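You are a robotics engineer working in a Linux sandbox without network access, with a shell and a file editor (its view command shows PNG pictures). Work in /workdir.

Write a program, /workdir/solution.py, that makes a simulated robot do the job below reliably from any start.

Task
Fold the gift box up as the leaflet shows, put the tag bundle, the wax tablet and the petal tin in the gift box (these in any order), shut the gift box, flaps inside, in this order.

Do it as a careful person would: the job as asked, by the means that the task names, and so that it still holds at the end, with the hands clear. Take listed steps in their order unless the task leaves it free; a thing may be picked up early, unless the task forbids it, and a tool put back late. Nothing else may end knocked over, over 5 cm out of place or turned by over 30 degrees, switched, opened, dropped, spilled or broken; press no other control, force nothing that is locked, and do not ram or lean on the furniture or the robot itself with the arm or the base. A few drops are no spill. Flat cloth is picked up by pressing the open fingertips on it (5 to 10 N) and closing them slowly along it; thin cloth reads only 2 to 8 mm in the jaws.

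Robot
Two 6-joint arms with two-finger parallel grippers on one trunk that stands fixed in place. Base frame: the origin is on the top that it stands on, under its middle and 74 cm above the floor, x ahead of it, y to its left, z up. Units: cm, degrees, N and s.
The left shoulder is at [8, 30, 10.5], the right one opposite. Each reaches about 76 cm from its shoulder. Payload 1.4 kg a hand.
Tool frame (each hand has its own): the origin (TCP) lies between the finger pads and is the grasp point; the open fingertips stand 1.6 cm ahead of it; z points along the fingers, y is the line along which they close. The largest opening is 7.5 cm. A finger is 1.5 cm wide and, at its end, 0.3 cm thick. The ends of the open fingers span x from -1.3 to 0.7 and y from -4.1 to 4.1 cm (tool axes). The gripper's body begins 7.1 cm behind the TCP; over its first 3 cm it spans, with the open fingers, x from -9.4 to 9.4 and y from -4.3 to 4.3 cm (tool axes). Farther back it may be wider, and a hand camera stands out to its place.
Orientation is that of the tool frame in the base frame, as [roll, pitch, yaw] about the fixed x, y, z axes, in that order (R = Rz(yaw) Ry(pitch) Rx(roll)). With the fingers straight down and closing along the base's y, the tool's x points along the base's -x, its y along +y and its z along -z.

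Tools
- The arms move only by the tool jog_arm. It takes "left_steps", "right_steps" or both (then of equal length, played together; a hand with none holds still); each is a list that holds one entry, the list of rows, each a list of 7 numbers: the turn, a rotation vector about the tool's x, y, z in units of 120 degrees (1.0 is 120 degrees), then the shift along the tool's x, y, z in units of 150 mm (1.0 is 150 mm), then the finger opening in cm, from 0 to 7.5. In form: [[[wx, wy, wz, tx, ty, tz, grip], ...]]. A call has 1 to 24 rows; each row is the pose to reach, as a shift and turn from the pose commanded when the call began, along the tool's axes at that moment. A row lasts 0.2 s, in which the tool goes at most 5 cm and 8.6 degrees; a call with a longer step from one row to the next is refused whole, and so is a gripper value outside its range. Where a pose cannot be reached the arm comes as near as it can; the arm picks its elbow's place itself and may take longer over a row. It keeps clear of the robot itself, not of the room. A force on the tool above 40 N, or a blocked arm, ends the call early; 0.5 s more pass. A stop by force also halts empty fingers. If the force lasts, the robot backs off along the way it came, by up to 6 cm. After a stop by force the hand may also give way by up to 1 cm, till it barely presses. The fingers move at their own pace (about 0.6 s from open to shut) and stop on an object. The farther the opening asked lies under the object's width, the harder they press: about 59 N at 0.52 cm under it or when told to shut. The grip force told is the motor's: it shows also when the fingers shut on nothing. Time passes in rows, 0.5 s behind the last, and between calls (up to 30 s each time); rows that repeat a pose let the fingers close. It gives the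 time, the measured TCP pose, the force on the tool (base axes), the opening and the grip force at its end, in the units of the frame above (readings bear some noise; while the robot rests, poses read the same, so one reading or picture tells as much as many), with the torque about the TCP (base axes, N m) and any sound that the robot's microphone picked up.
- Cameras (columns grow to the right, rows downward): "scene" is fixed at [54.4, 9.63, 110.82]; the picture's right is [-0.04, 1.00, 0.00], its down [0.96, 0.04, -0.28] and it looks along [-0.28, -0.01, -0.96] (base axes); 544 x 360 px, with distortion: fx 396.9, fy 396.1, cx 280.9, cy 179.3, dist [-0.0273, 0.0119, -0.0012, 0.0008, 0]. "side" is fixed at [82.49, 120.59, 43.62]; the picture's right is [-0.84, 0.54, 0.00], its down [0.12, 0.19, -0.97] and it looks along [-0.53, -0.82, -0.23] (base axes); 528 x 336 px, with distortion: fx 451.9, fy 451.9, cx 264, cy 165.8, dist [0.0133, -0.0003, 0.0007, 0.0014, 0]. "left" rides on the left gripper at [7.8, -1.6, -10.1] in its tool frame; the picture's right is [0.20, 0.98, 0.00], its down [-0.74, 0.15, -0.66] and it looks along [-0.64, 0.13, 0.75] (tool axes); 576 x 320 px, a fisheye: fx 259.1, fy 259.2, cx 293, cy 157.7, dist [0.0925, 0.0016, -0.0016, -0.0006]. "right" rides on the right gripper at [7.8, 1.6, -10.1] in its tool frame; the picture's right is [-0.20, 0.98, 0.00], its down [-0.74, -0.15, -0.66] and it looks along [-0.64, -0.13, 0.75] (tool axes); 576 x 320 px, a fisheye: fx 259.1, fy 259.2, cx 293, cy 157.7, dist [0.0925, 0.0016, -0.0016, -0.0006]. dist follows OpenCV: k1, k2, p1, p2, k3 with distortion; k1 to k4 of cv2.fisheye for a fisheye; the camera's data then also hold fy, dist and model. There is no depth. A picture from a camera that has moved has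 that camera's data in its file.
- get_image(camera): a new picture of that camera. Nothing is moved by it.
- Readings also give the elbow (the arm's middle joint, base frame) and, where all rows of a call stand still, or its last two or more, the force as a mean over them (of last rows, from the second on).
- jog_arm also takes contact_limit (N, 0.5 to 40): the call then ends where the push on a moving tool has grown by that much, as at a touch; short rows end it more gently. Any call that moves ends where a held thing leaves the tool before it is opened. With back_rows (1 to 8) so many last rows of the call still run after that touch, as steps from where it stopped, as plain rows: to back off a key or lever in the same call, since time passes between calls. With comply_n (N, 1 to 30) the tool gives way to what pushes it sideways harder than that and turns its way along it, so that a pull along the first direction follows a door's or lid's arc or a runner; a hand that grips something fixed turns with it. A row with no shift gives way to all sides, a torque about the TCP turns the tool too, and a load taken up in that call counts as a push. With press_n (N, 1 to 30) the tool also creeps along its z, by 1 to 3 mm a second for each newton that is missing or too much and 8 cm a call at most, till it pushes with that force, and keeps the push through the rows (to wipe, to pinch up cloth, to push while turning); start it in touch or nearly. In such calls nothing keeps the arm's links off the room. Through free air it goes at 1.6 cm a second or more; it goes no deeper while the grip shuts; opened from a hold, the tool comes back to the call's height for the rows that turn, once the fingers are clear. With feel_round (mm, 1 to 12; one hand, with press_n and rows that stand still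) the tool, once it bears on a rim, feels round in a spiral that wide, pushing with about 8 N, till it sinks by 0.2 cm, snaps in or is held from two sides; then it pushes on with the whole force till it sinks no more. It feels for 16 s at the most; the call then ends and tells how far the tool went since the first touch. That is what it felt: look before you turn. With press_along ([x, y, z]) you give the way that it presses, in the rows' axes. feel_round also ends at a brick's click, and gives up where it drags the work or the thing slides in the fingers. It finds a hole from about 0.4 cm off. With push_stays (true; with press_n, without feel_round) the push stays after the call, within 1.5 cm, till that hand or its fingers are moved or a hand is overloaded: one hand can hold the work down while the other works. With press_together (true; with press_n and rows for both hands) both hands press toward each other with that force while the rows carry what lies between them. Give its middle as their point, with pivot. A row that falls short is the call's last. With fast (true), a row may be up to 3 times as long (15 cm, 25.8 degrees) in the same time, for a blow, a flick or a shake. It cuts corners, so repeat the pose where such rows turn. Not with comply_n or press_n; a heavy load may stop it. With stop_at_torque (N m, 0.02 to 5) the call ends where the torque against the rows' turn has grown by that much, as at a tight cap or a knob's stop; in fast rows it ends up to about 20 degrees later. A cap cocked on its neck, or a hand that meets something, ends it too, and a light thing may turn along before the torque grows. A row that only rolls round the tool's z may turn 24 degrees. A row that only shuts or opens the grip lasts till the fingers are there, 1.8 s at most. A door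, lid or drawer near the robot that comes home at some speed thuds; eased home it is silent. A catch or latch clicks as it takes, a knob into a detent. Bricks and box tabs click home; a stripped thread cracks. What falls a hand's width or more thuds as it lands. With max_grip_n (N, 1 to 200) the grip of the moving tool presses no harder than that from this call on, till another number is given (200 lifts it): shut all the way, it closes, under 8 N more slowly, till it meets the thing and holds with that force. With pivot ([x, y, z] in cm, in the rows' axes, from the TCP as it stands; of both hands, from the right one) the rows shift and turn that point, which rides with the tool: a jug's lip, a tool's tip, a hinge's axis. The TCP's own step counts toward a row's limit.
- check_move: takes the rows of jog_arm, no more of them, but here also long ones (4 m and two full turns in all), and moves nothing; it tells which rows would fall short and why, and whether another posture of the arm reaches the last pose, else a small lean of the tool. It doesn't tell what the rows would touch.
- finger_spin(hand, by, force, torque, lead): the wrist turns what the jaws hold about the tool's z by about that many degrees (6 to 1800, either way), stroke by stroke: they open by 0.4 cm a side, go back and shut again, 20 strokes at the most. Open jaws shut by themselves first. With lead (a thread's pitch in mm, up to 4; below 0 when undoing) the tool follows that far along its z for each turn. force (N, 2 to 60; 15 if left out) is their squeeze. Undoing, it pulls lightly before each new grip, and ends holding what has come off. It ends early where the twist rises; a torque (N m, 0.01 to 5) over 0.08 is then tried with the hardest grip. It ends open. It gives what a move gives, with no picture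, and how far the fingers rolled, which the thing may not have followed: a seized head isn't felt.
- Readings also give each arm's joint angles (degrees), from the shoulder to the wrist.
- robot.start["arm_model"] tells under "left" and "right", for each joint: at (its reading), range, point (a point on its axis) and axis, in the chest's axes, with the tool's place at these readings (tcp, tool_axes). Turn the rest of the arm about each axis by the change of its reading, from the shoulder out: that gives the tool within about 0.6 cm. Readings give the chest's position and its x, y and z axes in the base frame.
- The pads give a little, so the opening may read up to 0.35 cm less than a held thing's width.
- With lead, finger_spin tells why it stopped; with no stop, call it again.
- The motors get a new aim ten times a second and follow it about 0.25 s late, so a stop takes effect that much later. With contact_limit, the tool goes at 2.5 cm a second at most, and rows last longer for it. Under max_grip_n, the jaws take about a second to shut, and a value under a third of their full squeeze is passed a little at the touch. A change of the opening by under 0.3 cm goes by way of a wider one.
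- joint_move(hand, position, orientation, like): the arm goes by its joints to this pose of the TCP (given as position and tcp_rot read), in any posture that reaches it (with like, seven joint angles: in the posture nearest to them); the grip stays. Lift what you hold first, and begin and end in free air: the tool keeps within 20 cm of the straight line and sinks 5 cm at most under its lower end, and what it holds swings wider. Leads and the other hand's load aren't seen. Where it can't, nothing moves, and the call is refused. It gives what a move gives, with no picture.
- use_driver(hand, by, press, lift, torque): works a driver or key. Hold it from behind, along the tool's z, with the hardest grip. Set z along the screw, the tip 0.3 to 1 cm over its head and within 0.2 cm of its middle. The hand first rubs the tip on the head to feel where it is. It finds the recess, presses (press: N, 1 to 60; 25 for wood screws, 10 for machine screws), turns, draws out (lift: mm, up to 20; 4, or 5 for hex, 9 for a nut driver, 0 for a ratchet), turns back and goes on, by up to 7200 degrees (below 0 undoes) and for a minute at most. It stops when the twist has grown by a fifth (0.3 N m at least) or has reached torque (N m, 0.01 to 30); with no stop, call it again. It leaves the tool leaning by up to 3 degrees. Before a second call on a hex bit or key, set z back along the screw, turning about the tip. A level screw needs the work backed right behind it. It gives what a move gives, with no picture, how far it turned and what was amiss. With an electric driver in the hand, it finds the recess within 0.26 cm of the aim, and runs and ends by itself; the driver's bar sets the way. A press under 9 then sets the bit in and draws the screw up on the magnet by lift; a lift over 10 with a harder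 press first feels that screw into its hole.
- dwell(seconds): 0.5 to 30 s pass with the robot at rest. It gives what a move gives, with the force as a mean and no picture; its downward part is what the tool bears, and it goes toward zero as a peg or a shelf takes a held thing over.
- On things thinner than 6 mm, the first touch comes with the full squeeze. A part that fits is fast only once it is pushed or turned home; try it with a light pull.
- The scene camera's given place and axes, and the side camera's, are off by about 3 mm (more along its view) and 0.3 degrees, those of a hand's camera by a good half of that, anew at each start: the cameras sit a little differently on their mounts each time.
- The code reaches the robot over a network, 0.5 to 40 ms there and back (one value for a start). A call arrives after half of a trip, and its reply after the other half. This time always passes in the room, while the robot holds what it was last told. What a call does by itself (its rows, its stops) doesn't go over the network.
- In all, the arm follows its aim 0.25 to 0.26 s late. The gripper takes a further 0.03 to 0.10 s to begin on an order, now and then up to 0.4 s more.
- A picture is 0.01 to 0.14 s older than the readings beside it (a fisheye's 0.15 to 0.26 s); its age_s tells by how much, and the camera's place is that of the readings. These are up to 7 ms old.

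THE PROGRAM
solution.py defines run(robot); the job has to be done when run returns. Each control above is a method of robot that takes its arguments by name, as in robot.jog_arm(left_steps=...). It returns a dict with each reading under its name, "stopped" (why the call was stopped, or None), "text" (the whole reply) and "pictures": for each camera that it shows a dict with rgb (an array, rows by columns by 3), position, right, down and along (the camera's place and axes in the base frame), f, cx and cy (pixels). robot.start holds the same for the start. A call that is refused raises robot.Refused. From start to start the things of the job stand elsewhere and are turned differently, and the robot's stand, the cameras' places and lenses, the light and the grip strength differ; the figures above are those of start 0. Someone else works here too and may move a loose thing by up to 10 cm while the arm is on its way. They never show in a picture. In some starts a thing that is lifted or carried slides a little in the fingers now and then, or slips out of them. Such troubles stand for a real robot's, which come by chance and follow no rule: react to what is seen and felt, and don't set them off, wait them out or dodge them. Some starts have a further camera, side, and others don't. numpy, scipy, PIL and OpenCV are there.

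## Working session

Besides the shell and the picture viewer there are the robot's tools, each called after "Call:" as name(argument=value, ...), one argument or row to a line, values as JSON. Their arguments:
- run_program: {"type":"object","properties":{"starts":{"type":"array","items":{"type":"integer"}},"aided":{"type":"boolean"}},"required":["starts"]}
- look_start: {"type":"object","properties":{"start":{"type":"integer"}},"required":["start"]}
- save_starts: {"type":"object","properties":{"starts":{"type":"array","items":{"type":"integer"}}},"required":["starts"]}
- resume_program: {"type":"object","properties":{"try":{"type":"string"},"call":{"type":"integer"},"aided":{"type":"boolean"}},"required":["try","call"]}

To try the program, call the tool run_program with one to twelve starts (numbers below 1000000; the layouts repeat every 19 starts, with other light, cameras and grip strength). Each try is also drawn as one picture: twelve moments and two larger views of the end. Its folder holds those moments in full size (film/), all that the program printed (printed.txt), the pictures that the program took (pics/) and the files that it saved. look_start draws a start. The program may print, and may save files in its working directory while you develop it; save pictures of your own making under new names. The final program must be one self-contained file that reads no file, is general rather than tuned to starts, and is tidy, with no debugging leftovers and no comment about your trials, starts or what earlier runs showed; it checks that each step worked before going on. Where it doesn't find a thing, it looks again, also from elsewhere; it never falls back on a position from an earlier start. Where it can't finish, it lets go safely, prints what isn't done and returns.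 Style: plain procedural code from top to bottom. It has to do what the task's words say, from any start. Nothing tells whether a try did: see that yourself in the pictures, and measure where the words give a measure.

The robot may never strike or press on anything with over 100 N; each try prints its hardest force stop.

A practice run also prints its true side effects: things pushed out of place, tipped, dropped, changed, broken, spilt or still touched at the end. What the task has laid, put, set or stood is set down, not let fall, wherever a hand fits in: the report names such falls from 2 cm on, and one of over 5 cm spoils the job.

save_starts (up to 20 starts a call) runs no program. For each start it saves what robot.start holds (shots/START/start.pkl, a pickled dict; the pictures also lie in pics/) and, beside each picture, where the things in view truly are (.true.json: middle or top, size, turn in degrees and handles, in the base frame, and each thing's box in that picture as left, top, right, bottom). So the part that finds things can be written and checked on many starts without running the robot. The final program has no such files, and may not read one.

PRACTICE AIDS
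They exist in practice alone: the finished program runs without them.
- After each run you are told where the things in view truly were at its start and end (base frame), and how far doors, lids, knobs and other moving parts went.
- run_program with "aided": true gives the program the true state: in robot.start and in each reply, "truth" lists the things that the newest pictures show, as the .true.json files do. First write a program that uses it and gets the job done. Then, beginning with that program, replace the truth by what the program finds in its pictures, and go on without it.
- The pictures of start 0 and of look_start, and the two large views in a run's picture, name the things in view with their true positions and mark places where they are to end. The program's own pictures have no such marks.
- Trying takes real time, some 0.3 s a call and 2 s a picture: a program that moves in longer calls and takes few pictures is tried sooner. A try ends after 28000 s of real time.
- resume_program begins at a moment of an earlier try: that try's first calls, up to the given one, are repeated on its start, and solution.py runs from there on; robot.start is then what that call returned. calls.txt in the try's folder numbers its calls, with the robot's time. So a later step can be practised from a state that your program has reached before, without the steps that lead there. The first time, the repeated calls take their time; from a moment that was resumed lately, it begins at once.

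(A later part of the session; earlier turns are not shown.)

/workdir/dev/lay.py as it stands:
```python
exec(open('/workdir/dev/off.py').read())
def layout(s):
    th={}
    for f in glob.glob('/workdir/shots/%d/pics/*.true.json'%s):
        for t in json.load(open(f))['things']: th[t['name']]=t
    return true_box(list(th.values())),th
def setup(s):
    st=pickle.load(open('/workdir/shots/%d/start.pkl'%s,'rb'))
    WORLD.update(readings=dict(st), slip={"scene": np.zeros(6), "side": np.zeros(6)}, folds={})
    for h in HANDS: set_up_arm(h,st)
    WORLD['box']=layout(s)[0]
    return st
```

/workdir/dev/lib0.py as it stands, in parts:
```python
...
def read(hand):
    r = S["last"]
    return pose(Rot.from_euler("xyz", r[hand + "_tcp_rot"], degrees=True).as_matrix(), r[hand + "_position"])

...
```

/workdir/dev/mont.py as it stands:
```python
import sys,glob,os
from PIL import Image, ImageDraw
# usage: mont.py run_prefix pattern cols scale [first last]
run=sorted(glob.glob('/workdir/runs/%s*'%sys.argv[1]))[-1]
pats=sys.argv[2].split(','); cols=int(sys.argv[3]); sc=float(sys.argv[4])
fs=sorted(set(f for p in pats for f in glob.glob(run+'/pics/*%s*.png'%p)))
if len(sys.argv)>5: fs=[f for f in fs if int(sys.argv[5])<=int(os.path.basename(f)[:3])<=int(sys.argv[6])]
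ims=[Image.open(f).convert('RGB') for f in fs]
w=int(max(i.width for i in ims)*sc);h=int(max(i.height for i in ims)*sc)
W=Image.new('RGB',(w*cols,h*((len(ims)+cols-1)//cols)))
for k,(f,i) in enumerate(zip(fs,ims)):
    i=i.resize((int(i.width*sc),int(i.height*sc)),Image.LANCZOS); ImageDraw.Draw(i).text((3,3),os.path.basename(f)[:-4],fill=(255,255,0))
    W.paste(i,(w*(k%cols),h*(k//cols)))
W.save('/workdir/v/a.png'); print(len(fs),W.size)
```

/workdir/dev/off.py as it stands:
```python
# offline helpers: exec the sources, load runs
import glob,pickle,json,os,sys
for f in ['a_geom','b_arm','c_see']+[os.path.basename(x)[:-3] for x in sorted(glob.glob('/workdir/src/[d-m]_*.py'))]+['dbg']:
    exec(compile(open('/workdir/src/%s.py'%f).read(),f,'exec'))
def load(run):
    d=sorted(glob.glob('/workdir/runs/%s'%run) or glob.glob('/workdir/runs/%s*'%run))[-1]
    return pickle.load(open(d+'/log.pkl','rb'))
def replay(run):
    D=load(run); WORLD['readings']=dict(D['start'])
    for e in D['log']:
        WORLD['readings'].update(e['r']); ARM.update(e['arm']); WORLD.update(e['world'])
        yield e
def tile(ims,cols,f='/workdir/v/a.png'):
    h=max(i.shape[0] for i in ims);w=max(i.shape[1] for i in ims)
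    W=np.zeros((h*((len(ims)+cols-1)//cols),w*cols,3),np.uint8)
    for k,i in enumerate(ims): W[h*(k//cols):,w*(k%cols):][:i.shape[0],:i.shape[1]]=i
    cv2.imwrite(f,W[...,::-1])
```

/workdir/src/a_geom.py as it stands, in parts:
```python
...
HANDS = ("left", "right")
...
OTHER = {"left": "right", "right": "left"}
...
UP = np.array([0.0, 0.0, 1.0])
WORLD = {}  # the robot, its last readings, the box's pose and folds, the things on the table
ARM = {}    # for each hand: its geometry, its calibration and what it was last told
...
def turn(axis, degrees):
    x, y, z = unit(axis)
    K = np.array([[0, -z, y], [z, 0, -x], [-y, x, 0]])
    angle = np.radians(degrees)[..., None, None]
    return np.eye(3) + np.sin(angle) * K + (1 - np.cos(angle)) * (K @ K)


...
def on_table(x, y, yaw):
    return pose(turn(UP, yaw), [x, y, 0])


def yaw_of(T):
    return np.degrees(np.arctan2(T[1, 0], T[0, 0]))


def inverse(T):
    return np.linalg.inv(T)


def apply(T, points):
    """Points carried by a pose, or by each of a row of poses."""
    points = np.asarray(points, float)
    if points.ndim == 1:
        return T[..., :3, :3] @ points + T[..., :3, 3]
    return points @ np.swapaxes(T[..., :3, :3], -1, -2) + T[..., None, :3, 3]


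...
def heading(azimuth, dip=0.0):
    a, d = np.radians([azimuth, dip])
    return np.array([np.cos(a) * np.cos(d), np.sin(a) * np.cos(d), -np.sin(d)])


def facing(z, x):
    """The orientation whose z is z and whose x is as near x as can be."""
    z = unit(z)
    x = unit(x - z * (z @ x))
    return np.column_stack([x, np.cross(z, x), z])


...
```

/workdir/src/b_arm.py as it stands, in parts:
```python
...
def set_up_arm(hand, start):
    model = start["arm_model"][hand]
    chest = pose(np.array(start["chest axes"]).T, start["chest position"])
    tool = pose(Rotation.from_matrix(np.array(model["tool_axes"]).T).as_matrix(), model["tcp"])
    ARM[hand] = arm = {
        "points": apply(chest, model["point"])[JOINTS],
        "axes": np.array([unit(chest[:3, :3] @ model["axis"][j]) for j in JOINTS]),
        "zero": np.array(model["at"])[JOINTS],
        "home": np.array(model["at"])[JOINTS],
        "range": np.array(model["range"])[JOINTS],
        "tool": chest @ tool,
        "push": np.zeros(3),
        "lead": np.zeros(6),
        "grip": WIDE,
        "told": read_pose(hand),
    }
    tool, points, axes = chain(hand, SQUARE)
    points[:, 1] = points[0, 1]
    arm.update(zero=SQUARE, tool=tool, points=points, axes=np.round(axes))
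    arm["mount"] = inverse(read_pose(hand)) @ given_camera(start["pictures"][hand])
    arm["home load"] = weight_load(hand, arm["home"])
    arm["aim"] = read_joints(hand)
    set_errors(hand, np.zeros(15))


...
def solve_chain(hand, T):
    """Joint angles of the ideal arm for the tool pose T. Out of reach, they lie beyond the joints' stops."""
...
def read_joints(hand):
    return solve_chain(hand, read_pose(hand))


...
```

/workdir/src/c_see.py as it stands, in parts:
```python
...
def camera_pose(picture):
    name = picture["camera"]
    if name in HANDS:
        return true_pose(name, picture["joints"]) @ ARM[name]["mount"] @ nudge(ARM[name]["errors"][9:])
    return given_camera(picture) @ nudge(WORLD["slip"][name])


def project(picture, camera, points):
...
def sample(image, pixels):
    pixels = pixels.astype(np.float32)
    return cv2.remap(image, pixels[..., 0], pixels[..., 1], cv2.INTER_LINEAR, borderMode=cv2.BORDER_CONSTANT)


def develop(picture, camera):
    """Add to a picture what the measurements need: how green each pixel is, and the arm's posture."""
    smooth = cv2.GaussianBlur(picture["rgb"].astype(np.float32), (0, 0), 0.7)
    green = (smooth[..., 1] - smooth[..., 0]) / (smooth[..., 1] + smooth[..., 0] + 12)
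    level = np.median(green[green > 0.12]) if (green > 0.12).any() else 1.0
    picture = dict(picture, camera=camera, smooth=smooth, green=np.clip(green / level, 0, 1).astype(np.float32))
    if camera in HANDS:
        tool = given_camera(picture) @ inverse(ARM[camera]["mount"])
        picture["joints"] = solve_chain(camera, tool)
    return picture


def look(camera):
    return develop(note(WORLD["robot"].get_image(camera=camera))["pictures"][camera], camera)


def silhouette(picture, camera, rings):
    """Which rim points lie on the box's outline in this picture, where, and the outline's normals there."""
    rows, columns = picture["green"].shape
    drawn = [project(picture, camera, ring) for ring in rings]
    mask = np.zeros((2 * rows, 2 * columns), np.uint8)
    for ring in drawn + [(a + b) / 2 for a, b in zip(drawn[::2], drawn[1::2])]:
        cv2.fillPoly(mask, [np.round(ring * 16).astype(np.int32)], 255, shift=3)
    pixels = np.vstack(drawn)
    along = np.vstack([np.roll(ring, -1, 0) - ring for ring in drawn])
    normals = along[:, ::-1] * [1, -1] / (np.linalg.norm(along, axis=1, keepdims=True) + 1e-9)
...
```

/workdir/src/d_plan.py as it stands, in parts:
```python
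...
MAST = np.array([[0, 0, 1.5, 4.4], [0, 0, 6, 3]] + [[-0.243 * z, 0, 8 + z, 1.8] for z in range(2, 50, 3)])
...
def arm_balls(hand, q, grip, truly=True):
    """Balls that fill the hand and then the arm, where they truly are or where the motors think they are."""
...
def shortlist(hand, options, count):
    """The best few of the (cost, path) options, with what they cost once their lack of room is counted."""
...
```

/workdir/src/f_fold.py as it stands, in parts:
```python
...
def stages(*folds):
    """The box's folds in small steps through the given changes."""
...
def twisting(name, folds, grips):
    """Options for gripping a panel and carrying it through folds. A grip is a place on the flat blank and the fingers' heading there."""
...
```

Call:
resume_program(
  try="036_start0",
  call=310,
  aided=true,
)

```text
start 0: the program ran to its end; ended at 1082 s after 38 calls; force stops 0; side effects: none; picture: runs/037_start0/film.png
truly, at the start (base frame, cm): gift box middle [18.3, 0.5, 0.2], turned 89.0 degrees; tag bundle middle [12.6, -19.4, 0.8], turned -97.0 degrees; gift box inside top [18.2, 0.5, 0.3], turned 89.0 degrees; wax tablet middle [27.2, -32.1, 0.8], turned 33.0 degrees; petal tin middle [31.2, 24.4, 0.9], turned -63.0 degrees; gift box right front ear middle [27.2, 11.7, 0.2], turned to -0.0 degrees (shut 90.0, open 0.0); gift box left front ear middle [26.8, -10.9, 0.2], turned to -0.0 degrees (shut 90.0, open 0.0); gift box right side middle [18.5, 11.8, 0.2], turned to 0.0 degrees (shut 90.0, open 0.0); gift box left side middle [18.1, -10.8, 0.2], turned to 0.0 degrees (shut 90.0, open 0.0); gift box inner wall middle [31.7, 0.3, 0.2], turned to 0.0 degrees (shut 90.0, open 0.0); gift box wall top middle [29.2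, 0.3, 0.2], turned to -0.0 degrees (shut 90.0, open 0.0); gift box front wall middle [26.8, 0.4, 0.2], turned to -0.0 degrees (shut 90.0, open 0.0); gift box right back ear middle [10.2, 12.0, 0.2], turned to 0.0 degrees (shut 90.0, open 0.0); gift box left back ear middle [9.8, -10.6, 0.2], turned to 0.0 degrees (shut 90.0, open 0.0); gift box back wall middle [9.9, 0.7, 0.2], turned to -0.0 degrees (shut 90.0, open 0.0); gift box right lid wing middle [1.9, 11.1, 0.2], turned to 0.0 degrees (shut 90.0, open 0.0)
truly, at the end (base frame, cm): gift box middle [20.1, 2.5, 0.2], turned -177.0 degrees; tag bundle middle [12.6, -19.4, 0.8], turned -97.0 degrees; gift box inside top [20.1, 2.3, 0.3], turned -177.0 degrees; wax tablet middle [27.2, -32.1, 0.8], turned 33.0 degrees; petal tin middle [31.2, 24.4, 0.9], turned -63.0 degrees; gift box wall top middle [19.8, 8.4, 4.5], turned to 78.4 degrees (shut 90.0, open 0.0); gift box front wall middle [19.7, 8.8, 2.3], turned to 89.5 degrees (shut 90.0, open 0.0); gift box inner wall middle [19.8, 8.0, 2.5], turned to 100.4 degrees (shut 90.0, open 0.0); gift box left side middle [29.2, 2.9, 2.3], turned to 89.7 degrees (shut 90.0, open 0.0); gift box lid flap middle [19.8, 7.6, 2.7], turned to 86.3 degrees (shut 90.0, open 0.0); gift box left lid wing middle [28.8, 2.5, 2.8], turned to 87.5 degrees (shut 90.0, open 0.0); gift box back wall middle [20.4, -3.9, 2.3], turned to 87.0 degrees (shut 90.0, open 0.0); gift box lid middle [20.1, 1.8, 4.4], turned to 93.2 degrees (shut 90.0, open 0.0); gift box right front ear middle [13.3, 8.1, 2.3], turned to 89.5 degrees (shut 90.0, open 0.0); gift box right back ear middle [13.6, -3.8, 2.3], turned to 89.3 degrees (shut 90.0, open 0.0); gift box right lid wing middle [11.3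, 1.6, 2.8], turned to 87.5 degrees (shut 90.0, open 0.0)
truly, parts that move: gift box right front ear turns from 90 (shut) to 0 (open) degrees: -0 at the start, -0 to 89.6 on the way, 89.5 at the end; gift box left front ear turns from 90 (shut) to 0 (open) degrees: -0 at the start, -0 to 89.7 on the way, 89.6 at the end; gift box right side turns from 90 (shut) to 0 (open) degrees: 0 at the start, 0 to 89.7 on the way, 89.7 at the end; gift box left side turns from 90 (shut) to 0 (open) degrees: 0 at the start, 0 to 89.7 on the way, 89.7 at the end; gift box inner wall turns from 90 (shut) to 0 (open) degrees: 0 at the start, 0 to 100.7 on the way, 100.4 at the end; gift box wall top turns from 90 (shut) to 0 (open) degrees: -0 at the start, -0 to 78.4 on the way, 78.4 at the end; gift box front wall turns from 90 (shut) to 0 (open) degrees: -0 at the start, -0 to 89.6 on the way, 89.5 at the end; gift box right back ear turns from 90 (shut) to 0 (open) degrees: 0 at the start, 0 to 92.3 on the way, 89.3 at the end
F(3 5 -2)
[316]   i: box(-0.0 0.1 1.1) BE+=88 BE-=88 BW=75 LID=56 | r tip(-7.0 0.1 5.0) d(0.6 0.0 0.3) F(-4 3 0) w1.96 | l tip(6.4 -0.3 4.1) d(-0.2 -0.1 0.3) F(1 1 -5)
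[317]   i: box(-0.0 0.0 1.6) BW=78 LID=62 | r tip(-6.9 0.2 4.7) d(0.1 0.0 0.2) F(-6 3 3) w3.00 | l tip(6.4 -0.2 4.0) d(-0.3 -0.0 0.2) F(4 5 0)
[318]   i: box(-0.0 0.0 1.6) BW=82 LID=60 W+=85 W-=85 | r tip(-6.9 0.1 4.6) d(-0.1 -0.1 -0.3) F(-3 -1 1) w4.01 | l tip(6.4 -0.4 4.0) d(-0.2 -0.1 0.2) F(4 5 -0)
[319]   i: box(0.0 -0.0 2.0) BE+=90 BE-=90 BW=91 LID=58 | r tip(-6.4 0.1 4.2) d(-0.3 -0.1 -0.5) F(-7 2 1) w5.48 | l tip(6.4 -0.3 4.0) d(-0.3 -0.1 0.2) F(4 4 -0)
[320]   i: box(0.1 0.1 1.1) LID=62 | r tip(-5.9 0.2 4.2) d(-0.5 0.1 -0.5) F(-6 2 -1) w6.77 | l tip(6.5 -0.4 3.8) d(-0.0 -0.2 -0.0) F(1 3 -1)
[321]   i: box(0.2 0.1 2.0) LID=64 | r tip(-4.6 0.2 4.7) d(-0.1 0.1 -0.2) F(-6 4 -1) w6.77 | l tip(6.4 -0.3 3.8) d(-0.1 0.0 0.0) F(2 -2 -2)
[322]   i: box(0.2 0.1 2.0) LID=66 | r tip(-4.2 0.1 4.7) d(-0.3 0.1 -0.2) F(-6 4 -0) w6.77 | l tip(6.5 -0.4 3.8) d(0.0 -0.1 -0.1) F(1 -2 -1)
[325] nest: box(0.2 0.1 2.0) FE+=90 BE+=90 BE-=90 FW=90 WT=78 IW=100 BW=91 LID=66 FLAP=75 W+=86 W-=86 | r tip(-4.2 0.1 4.7) d(-0.3 0.1 -0.2) F(-6 4 -0) w6.77 | l tip(6.5 -0.4 3.8) d(0.0 -0.1 -0.1) F(1 -2 -1)
[327] A up: box(0.2 0.1 2.0) LID=67 | r tip(-4.2 0.1 4.6) d(-0.2 0.1 -0.3) F(-4 2 1) w6.79 | l tip(8.3 -0.5 6.4) d(-0.0 -0.1 -0.1) F(-2 1 -4)
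[330] tuck: box(0.3 -0.0 2.0) BW=90 LID=66 FLAP=112 | r tip(-3.5 0.0 5.1) d(0.6 -0.2 0.2) F(-4 1 -1) w6.79 | l tip(4.4 0.0 6.4) d(-0.3 0.2 0.0) F(6 4 -2)
[333] lower: box(1.0 0.1 2.0) BW=91 LID=71 FLAP=124 | r tip(-3.3 -0.0 4.8) d(1.3 -0.1 0.4) F(-7 4 2) w6.69 | l tip(4.1 -0.2 5.2) d(-0.2 0.0 -0.0) F(2 0 2)
[336] over: box(0.8 -0.0 2.0) BE+=89 BE-=89 BW=85 LID=80 FLAP=91 | r tip(-4.4 -0.1 4.5) d(-0.0 -0.3 0.1) F(2 1 1) w6.67 | l tip(3.5 -0.2 7.4) d(0.1 -0.1 0.0) F(0 -1 4)
[337] press: box(0.6 0.2 2.0) BE+=92 BE-=92 BW=90 LID=94 FLAP=86 W+=88 W-=88 | r tip(-4.0 -0.0 3.5) d(0.1 -0.0 -0.4) F(-5 3 1) w6.38 | l tip(4.4 -0.4 3.9) d(0.7 -0.1 -1.1) F(-2 -0 9)
[338] press2: box(0.6 0.2 2.0) | r tip(-4.0 -0.0 3.5) d(0.1 -0.0 -0.4) F(-4 3 -0) w6.38 | l tip(4.5 -0.4 3.9) d(0.7 -0.1 -1.2) F(-1 -2 8)
[339] B off: box(0.6 0.2 2.1) S+=90 S-=90 | l tip(4.5 -0.4 3.9) d(0.7 -0.1 -1.2) F(0 -3 7)
[341] off: box(2.2 0.9 3.3) FE+=90 BE+=89 BE-=89 S-=90 FW=90 WT=78 IW=100 BW=87 LID=93 FLAP=86 W+=88 W-=88
[348] end: box(2.2 0.9 3.3) FE+=90 BE+=89 S-=90 FW=90 WT=78 IW=100 BW=87 LID=93 FLAP=86 W+=88 W-=88
```

```bash
cd /workdir && python3 dev/mont.py 037 side,left,scene 3 0.85; head -5 runs/037*/printed.txt; ls runs/037*
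```

```text
10 (1467, 1224)
PLAN shut 0.64 | r az-0 dip45 cam90 | l az-171 dip55 cam93 | gap 2.9
[315]   i: box(0.1 0.2 1.6) FE-=90 BE+=86 BE-=86 FW=90 WT=78 IW=101 BW=53 LID=42 FLAP=75 W+=84 W-=84 | r tip(-8.8 0.0 5.5) d(0.3 0.0 0.4) F(-3 0 -4) | l tip(6.4 -0.3 3.7) d(-0.1 0.2 -0.2) F(3 5 -2)
[316]   i: box(-0.0 0.1 1.1) BE+=88 BE-=88 BW=75 LID=56 | r tip(-7.0 0.1 5.0) d(0.6 0.0 0.3) F(-4 3 0) w1.96 | l tip(6.4 -0.3 4.1) d(-0.2 -0.1 0.3) F(1 1 -5)
[317]   i: box(-0.0 0.0 1.6) BW=78 LID=62 | r tip(-6.9 0.2 4.7) d(0.1 0.0 0.2) F(-6 3 3) w3.00 | l tip(6.4 -0.2 4.0) d(-0.3 -0.0 0.2) F(4 5 0)
[318]   i: box(-0.0 0.0 1.6) BW=82 LID=60 W+=85 W-=85 | r tip(-6.9 0.1 4.6) d(-0.1 -0.1 -0.3) F(-3 -1 1) w4.01 | l tip(6.4 -0.4 4.0) d(-0.2 -0.1 0.2) F(4 5 -0)
calls.txt
film
film.png
log.pkl
pics
printed.txt
solution.py
```

View /workdir/v/a.png

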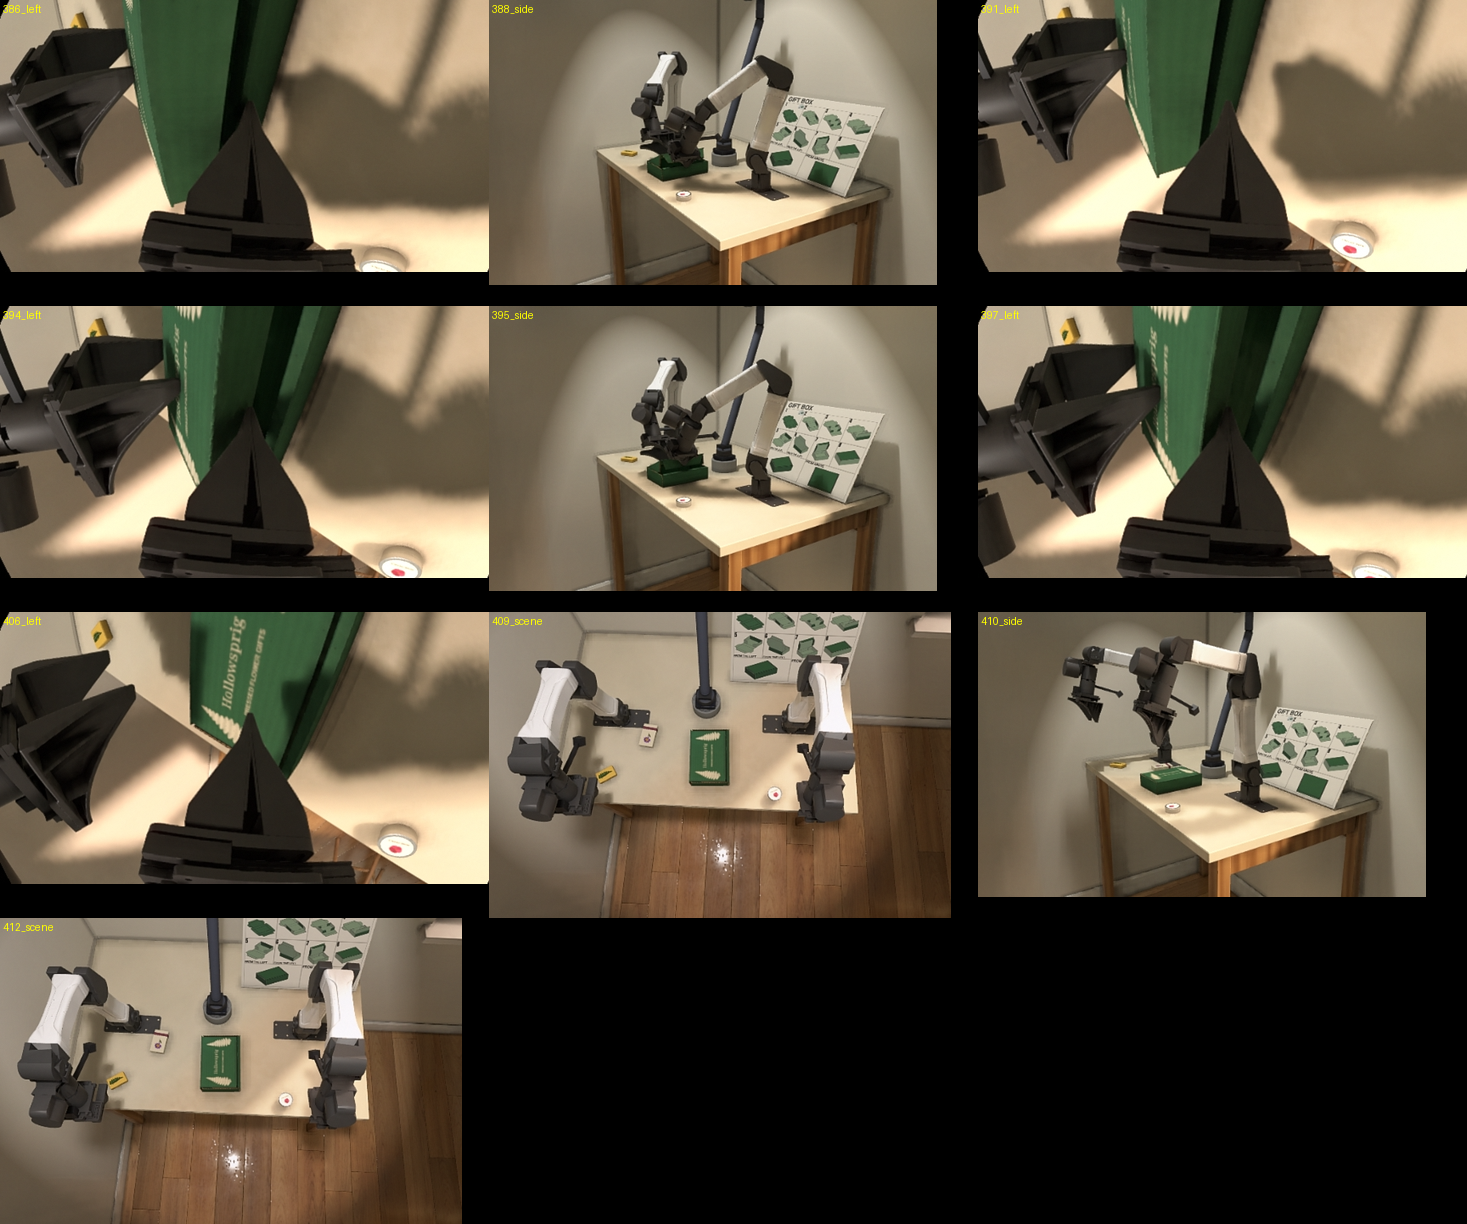

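```bash
cd /workdir && cat dev/lay.py; python3 - <<'E'
import sys; sys.path.insert(0,'dev')
exec(open('dev/off.py').read())
ims=[]
for s in range(19):
    st=pickle.load(open('shots/%d/start.pkl'%s,'rb')); p=dict(st['pictures']['scene'],camera='scene'); WORLD['slip']={'scene':np.zeros(6)}
    y,x=np.meshgrid(np.arange(-60,55,.33),np.arange(-22,50,.33))
    im=sample(p['rgb'],project(p,camera_pose(p),np.stack([x,y,0*x],-1))).copy()
    cv2.putText(im,str(s)+(' side' if 'side' in st['pictures'] else ''),(4,14),0,.5,(255,255,0),1); ims.append(im)
tile(ims,5)
E
```

```text
exec(open('/workdir/dev/off.py').read())
def layout(s):
    th={}
    for f in glob.glob('/workdir/shots/%d/pics/*.true.json'%s):
        for t in json.load(open(f))['things']: th[t['name']]=t
    return true_box(list(th.values())),th
def setup(s):
    st=pickle.load(open('/workdir/shots/%d/start.pkl'%s,'rb'))
    WORLD.update(readings=dict(st), slip={"scene": np.zeros(6), "side": np.zeros(6)}, folds={})
    for h in HANDS: set_up_arm(h,st)
    WORLD['box']=layout(s)[0]
    return st
```

View /workdir/v/a.png

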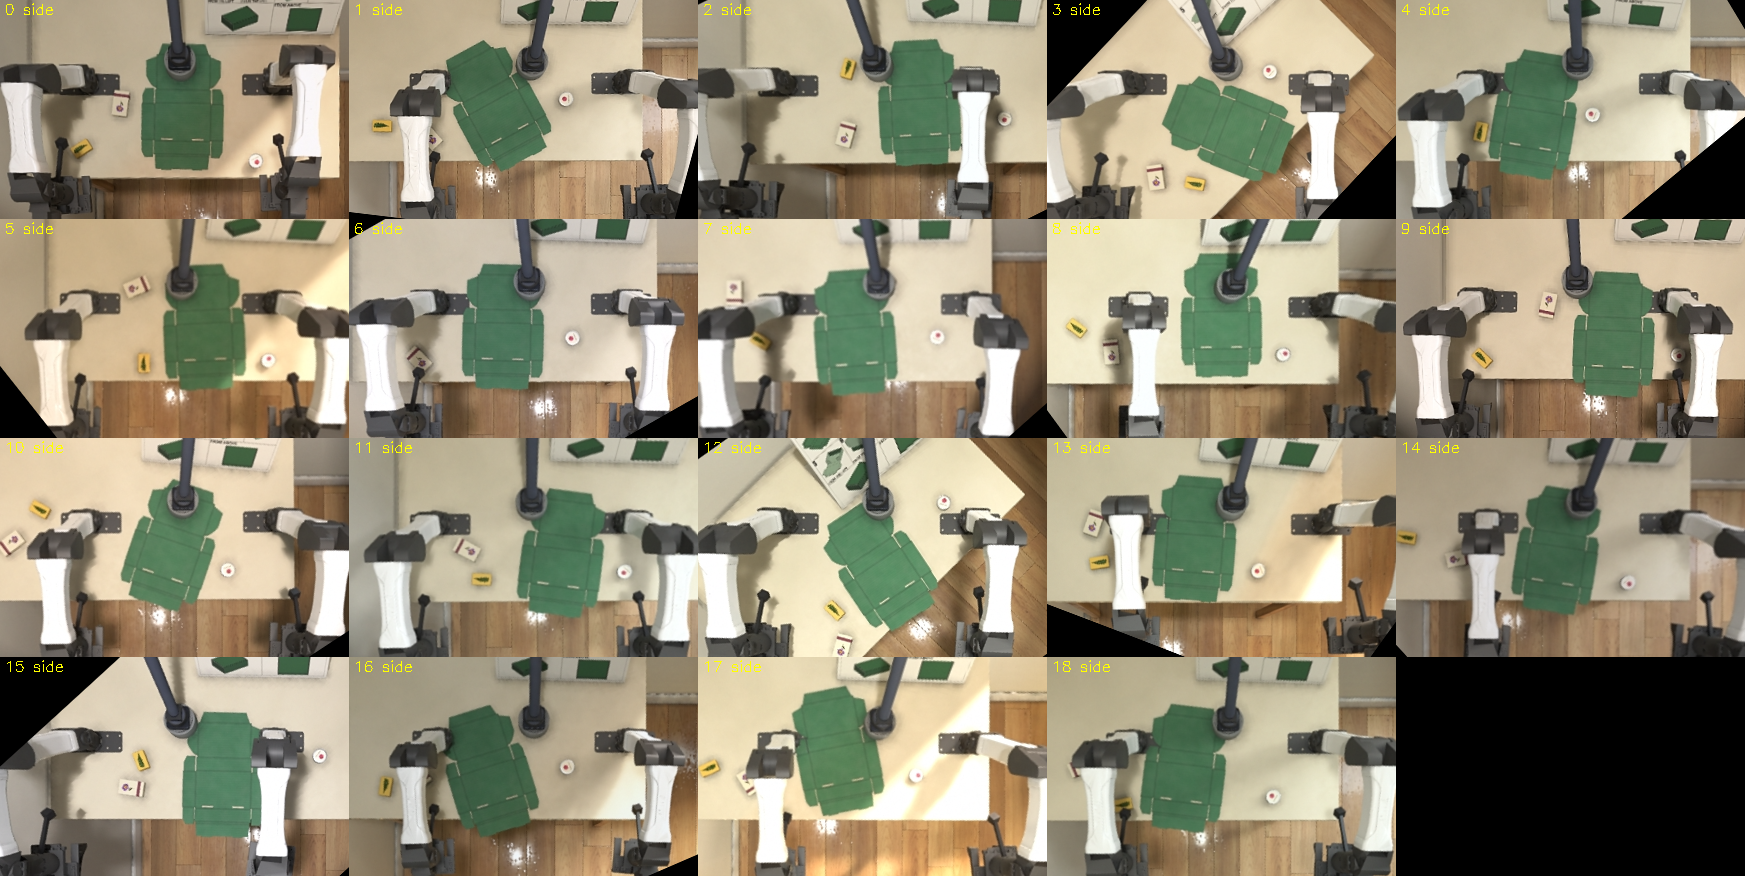

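```bash
cd /workdir && cat > dev/t.py <<'E'
exec(open('dev/lay.py').read())
setup(0); print(ARM['left']['range'], ARM['left']['points'])
WORLD.update(table=on_table(31,0,0),things={},bounds=(-45,-38.5))
def best(name,F,grips,h):
    o=OTHER[h]; F=stages(*F)
    a=shortlist(h,twisting(name,F,grips),1)
    return a[0][0] if a else 99
for b,l in ((50,0),(45,35)):
  print('back,lid',b,l)
  for x,y,yaw in [(29,0,0),(24,0,0),(24,0,-30),(24,0,30),(24,0,-60),(24,0,60),(22,0,-90),(22,0,90)]:
    WORLD['box']=on_table(x,y,yaw); WORLD['folds']={'front':90,'top':80,'inner':100,'back':b,'lid':l,**{(k,s):88 for k in ('side','front ear','back ear') for s in (1,-1)}}
    out=[]
    for s in (1,-1):
        n=('wing',s)
        out.append([best(n,[{n:25},{n:140},{n:86}],[(0,(-18,10.9*s),a*s) for a in (-30,-22,-15,-8)],h) for h in HANDS])
    WORLD['folds'].update({('wing',1):84,('wing',-1):84})
    for low in (1,.5,.2):
        out.append([best('flap',[{'flap':20},{'flap':120,'back':b*low,'lid':l*low},{'flap':72,'back':b*.8,'lid':l*.8}],[(abs(a)/100,(-23.2,v),a) for a in (-30,-15,0,15,30) for v in (-4,4)],h) for h in HANDS])
    print((x,y,yaw),' | '.join('%5.1f %5.1f'%tuple(o) for o in out))
E
time python3 dev/t.py
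```

```text
[[-148.  173.]
 [ -88.  118.]
 [   2.  175.]
 [ -88.   88.]
 [   2.  178.]
 [-118.  118.]] [[ 6.02 29.98  6.4 ]
 [ 8.02 29.98 10.49]
 [ 8.02 29.98 36.9 ]
 [32.52 29.98 42.89]
 [36.47 29.98 35.49]
 [32.52 29.98 31.96]]
back,lid 50 0
(29, 0, 0)  12.2  99.0 |  99.0  99.0 |  24.2  24.5 |   0.8   1.0 |   0.9   1.1
(24, 0, 0)  99.0  99.0 |  99.0  99.0 |  12.8  12.9 |   1.8  12.2 |  11.9  12.2
(24, 0, -30)   1.0  99.0 |  99.0  99.0 |  99.0  14.3 |   1.8  14.3 |   1.5  14.3
(24, 0, 30)  99.0  99.0 |  99.0  13.5 |  14.1  99.0 |  14.1  99.0 |  14.1  99.0
(24, 0, -60)   1.1  99.0 |  14.0  99.0 |  99.0  99.0 |  17.9  99.0 |  17.9  99.0
(24, 0, 60)  99.0  99.0 |  99.0  99.0 |  99.0  99.0 |  99.0  99.0 |  99.0  99.0
(22, 0, -90)   2.0  99.0 |   1.2  99.0 |  99.0  99.0 |   2.1  99.0 |   1.9  99.0
(22, 0, 90)  99.0  99.0 |  99.0  12.8 |  99.0  99.0 |  99.0  13.1 |  99.0  12.4
back,lid 45 35
(29, 0, 0)   2.4  99.0 |  99.0  16.8 |  99.0  99.0 |   1.6   1.7 |   1.7   1.8
(24, 0, 0)  12.1  99.0 |  99.0  99.0 |  99.0  99.0 |   1.0   1.1 |   1.8   1.9
(24, 0, -30)   2.4  99.0 |  99.0  99.0 |  99.0  99.0 |  99.0   0.9 |  99.0   1.1
(24, 0, 30)  99.0  15.4 |  99.0  12.7 |  99.0  99.0 |   0.8  99.0 |   1.0  99.0
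(24, 0, -60)   2.5  99.0 |  13.5  99.0 |  99.0  99.0 |  99.0   0.9 |  99.0   0.9
(24, 0, 60)  99.0   3.5 |  99.0  12.6 |  99.0  99.0 |   0.8  99.0 |   0.8  99.0
(22, 0, -90)  14.4  99.0 |  12.5  99.0 |  99.0  99.0 |  99.0   1.3 |  99.0   1.3
(22, 0, 90)  99.0  19.2 |  99.0  23.7 |  99.0  99.0 |   1.2  99.0 |   1.2  99.0
real	0m4.390s
user	0m4.477s
sys	0m0.092s
```

```bash
cd /workdir && cp -r src dev/src_v2 && cat >> src/c_see.py <<'E'
def from_above(picture, image, frame, xs, ys):
    """An image of the picture, resampled on a grid of a frame's x-y plane."""
    x, y = np.meshgrid(xs, ys)
    return sample(image, project(picture, camera_pose(picture), apply(frame, np.stack([x, y, 0 * x], -1))))


def find_table(picture):
    """The table's front edge as a frame whose x points off the table, and whether floor is seen beyond each of its sides."""
    grid = np.arange(-80, 80.01, 0.25)
    colour = from_above(picture, picture["smooth"], np.eye(4), grid, grid)
    card = from_above(picture, picture["green"], np.eye(4), grid, grid) > 0.2
    tint = (colour[..., 0] - colour[..., 2]) / (colour[..., 0] + colour[..., 2] + 10)
    around = (cv2.dilate(np.uint8(card), np.ones((41, 41))) > 0) & ~card
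    usable = cv2.erode(np.uint8(~card & (colour.sum(2) > 0.3 * np.median(colour.sum(2)[around]))), np.ones((3, 3)))
    unlike = np.clip((tint - np.median(tint[around])) / 0.12, 0, 1)
    maps = np.float32(np.dstack([usable * unlike, usable * (1 - unlike)]))

    def turned(yaw):
        return cv2.warpAffine(maps, cv2.getRotationMatrix2D((len(grid) // 2,) * 2, float(yaw), 1), maps.shape[:2])

    def edge_at(yaw, width):
        floor, top = np.moveaxis(turned(yaw), 2, 0)
        steps = (top[:, :-2 * width] * floor[:, 2 * width:] - floor[:, :-2 * width] * top[:, 2 * width:]).sum(0)
        steps[grid[width:-width] < max(15, heading(yaw) @ WORLD["box"][:3, 3] - 5)] = 0
        return steps.max(), yaw, grid[width + steps.argmax()]

    yaw = max(edge_at(yaw_of(WORLD["box"]) + change, 5) for change in range(-60, 61, 2))[1]
    _, yaw, distance = max(edge_at(yaw + change, 2) for change in np.arange(-2.5, 2.6, 0.25))
    floor = turned(yaw)[:, (grid > distance - 45) & (grid < distance - 3), 0] > 0.8
    is_open = {s: floor[s * grid > 25].sum() / 16 > 60 for s in (1, -1)}
    print(floor[grid > 25].sum() / 16, floor[grid < -25].sum() / 16)  # DEV
    return on_table(*distance * heading(yaw)[:2], yaw), is_open
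E
cat > dev/t.py <<'E'
exec(open('dev/lay.py').read())
for s in range(19):
    st=setup(s); p=develop(st['pictures']['scene'],'scene'); t=time.time(); T,o=find_table(p)
    print(s,'%.2f %.1f'%(np.linalg.norm(T[:2,3]),yaw_of(T)),apply(inverse(T),p['position']),'%.1fs'%(time.time()-t),end=' ')
    print({k:(v['size'] if 'size' in v else 0) for k,v in layout(s)[1].items() if not k.startswith('gift')} if s<1 else '')
E
python3 dev/t.py | paste - -
```

```text
654.8125 143.125	0 36.25 0.1 [ 18.16   9.57 110.82] 0.5s {'tag bundle': [4.8, 8.0, 1.6], 'wax tablet': [3.8, 6.2, 1.6], 'petal tin': [4.6, 4.6, 1.7]}
239.625 27.9375	1 30.75 -0.0 [  5.49 -15.38 110.62] 0.3s 
683.5 118.4375	2 31.25 0.3 [ 16.67  26.74 104.81] 0.3s 
292.8125 685.25	3 39.25 77.6 [ -4.64 -29.39 109.66] 0.3s 
304.4375 32.375	4 31.00 -0.1 [  2.97   3.49 108.16] 0.4s 
801.375 0.0	5 31.00 -0.1 [  3.83  -7.39 109.68] 0.4s 
734.9375 87.75	6 31.25 -0.0 [  9.11   7.47 111.38] 0.3s 
599.5625 88.125	7 31.25 0.1 [ -3.05  11.3  105.98] 0.4s 
795.25 44.6875	8 32.00 0.1 [  9.66 -32.69 108.25] 0.4s 
447.25 97.4375	9 30.50 -0.1 [  8.69   5.19 113.2 ] 0.3s 
288.75 41.3125	10 31.00 0.4 [  5.08  -6.66 111.09] 0.3s 
457.0625 0.0	11 31.75 0.4 [  2.44  -1.9  109.73] 0.3s 
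253.9375 1190.0625	12 43.75 89.6 [-32.39 -42.52 108.18] 0.4s 
924.375 39.9375	13 31.75 -0.0 [ 18.35 -22.36 101.34] 0.3s 
818.5 35.1875	14 31.50 -0.4 [  6.65 -26.74 113.1 ] 0.4s 
706.1875 92.75	15 31.25 -0.0 [  4.    28.77 104.31] 0.4s 
767.3125 65.625	16 31.25 -0.1 [ 14.16  -2.02 143.51] 0.5s 
1273.0625 32.625	17 31.50 -0.2 [ -0.79 -19.19 112.37] 0.4s 
458.375 23.0625	18 31.75 0.1 [  5.07  -8.   111.44] 0.4s 
```

```bash
cd /workdir && python3 - <<'E'
s=open('src/c_see.py').read()
s=s.replace('''        picture["joints"] = solve_chain(camera, tool)
    return picture
''','''        picture["joints"] = solve_chain(camera, tool)
    picture["clear"] = not_robot(picture)
    return picture


def not_robot(picture):
    """1 on the pixels that the robot does not hide."""
    camera, mask = camera_pose(picture), np.ones(picture["green"].shape, np.float32)
    balls = np.vstack([MAST] + [arm_balls(hand, read_joints(hand), ARM[hand]["grip"]) for hand in HANDS if hand != picture["camera"]])
    circle = turn(UP, np.arange(0, 360, 30))[:, :, 0]
    for *centre, radius in balls:
        ray = centre - camera[:3, 3]
        if ray @ camera[:3, 2] > radius:
            ring = centre + (radius + 0.7) * circle @ facing(ray, camera[:3, 0]).T
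            cv2.fillPoly(mask, [np.int32(project(picture, camera, ring))], 0)
    return mask
''')
s=s.replace("""    usable = cv2.erode(np.uint8(~card & (colour.sum(2) > 0.3 * np.median(colour.sum(2)[around]))), np.ones((3, 3)))
""","""    usable = cv2.erode(~card * from_above(picture, picture["clear"], np.eye(4), grid, grid), np.ones((3, 3)))
""").replace("    def turned(yaw):","    WORLD['maps']=maps # DEV\n    def turned(yaw):")
open('src/c_see.py','w').write(s)
E
cat > dev/t.py <<'E'
exec(open('dev/lay.py').read()); ims=[]
for s in (0,2,3,12,9,17):
    st=setup(s); p=develop(st['pictures']['scene'],'scene'); t=time.time(); T,o=find_table(p)
    print(s,'%.2f %.1f'%(np.linalg.norm(T[:2,3]),yaw_of(T)))
    m=WORLD['maps'].transpose(1,0,2)[180:540,50:590]; ims+= [np.uint8(p['rgb']*(0.4+0.6*p['clear'][...,None])),np.uint8(255*np.dstack([m,0*m[...,0]]))]
tile([cv2.resize(i,None,fx=.7,fy=.7) for i in ims],4)
E
python3 dev/t.py | paste - -
```

```text
953.1875 88.9375	0 36.50 0.1
736.3125 115.75	2 31.50 0.3
571.75 37.1875	3 31.00 44.8
1227.875 38.5	12 31.25 44.8
791.75 51.5	9 30.50 -0.1
1151.6875 32.625	17 31.50 -0.2
```

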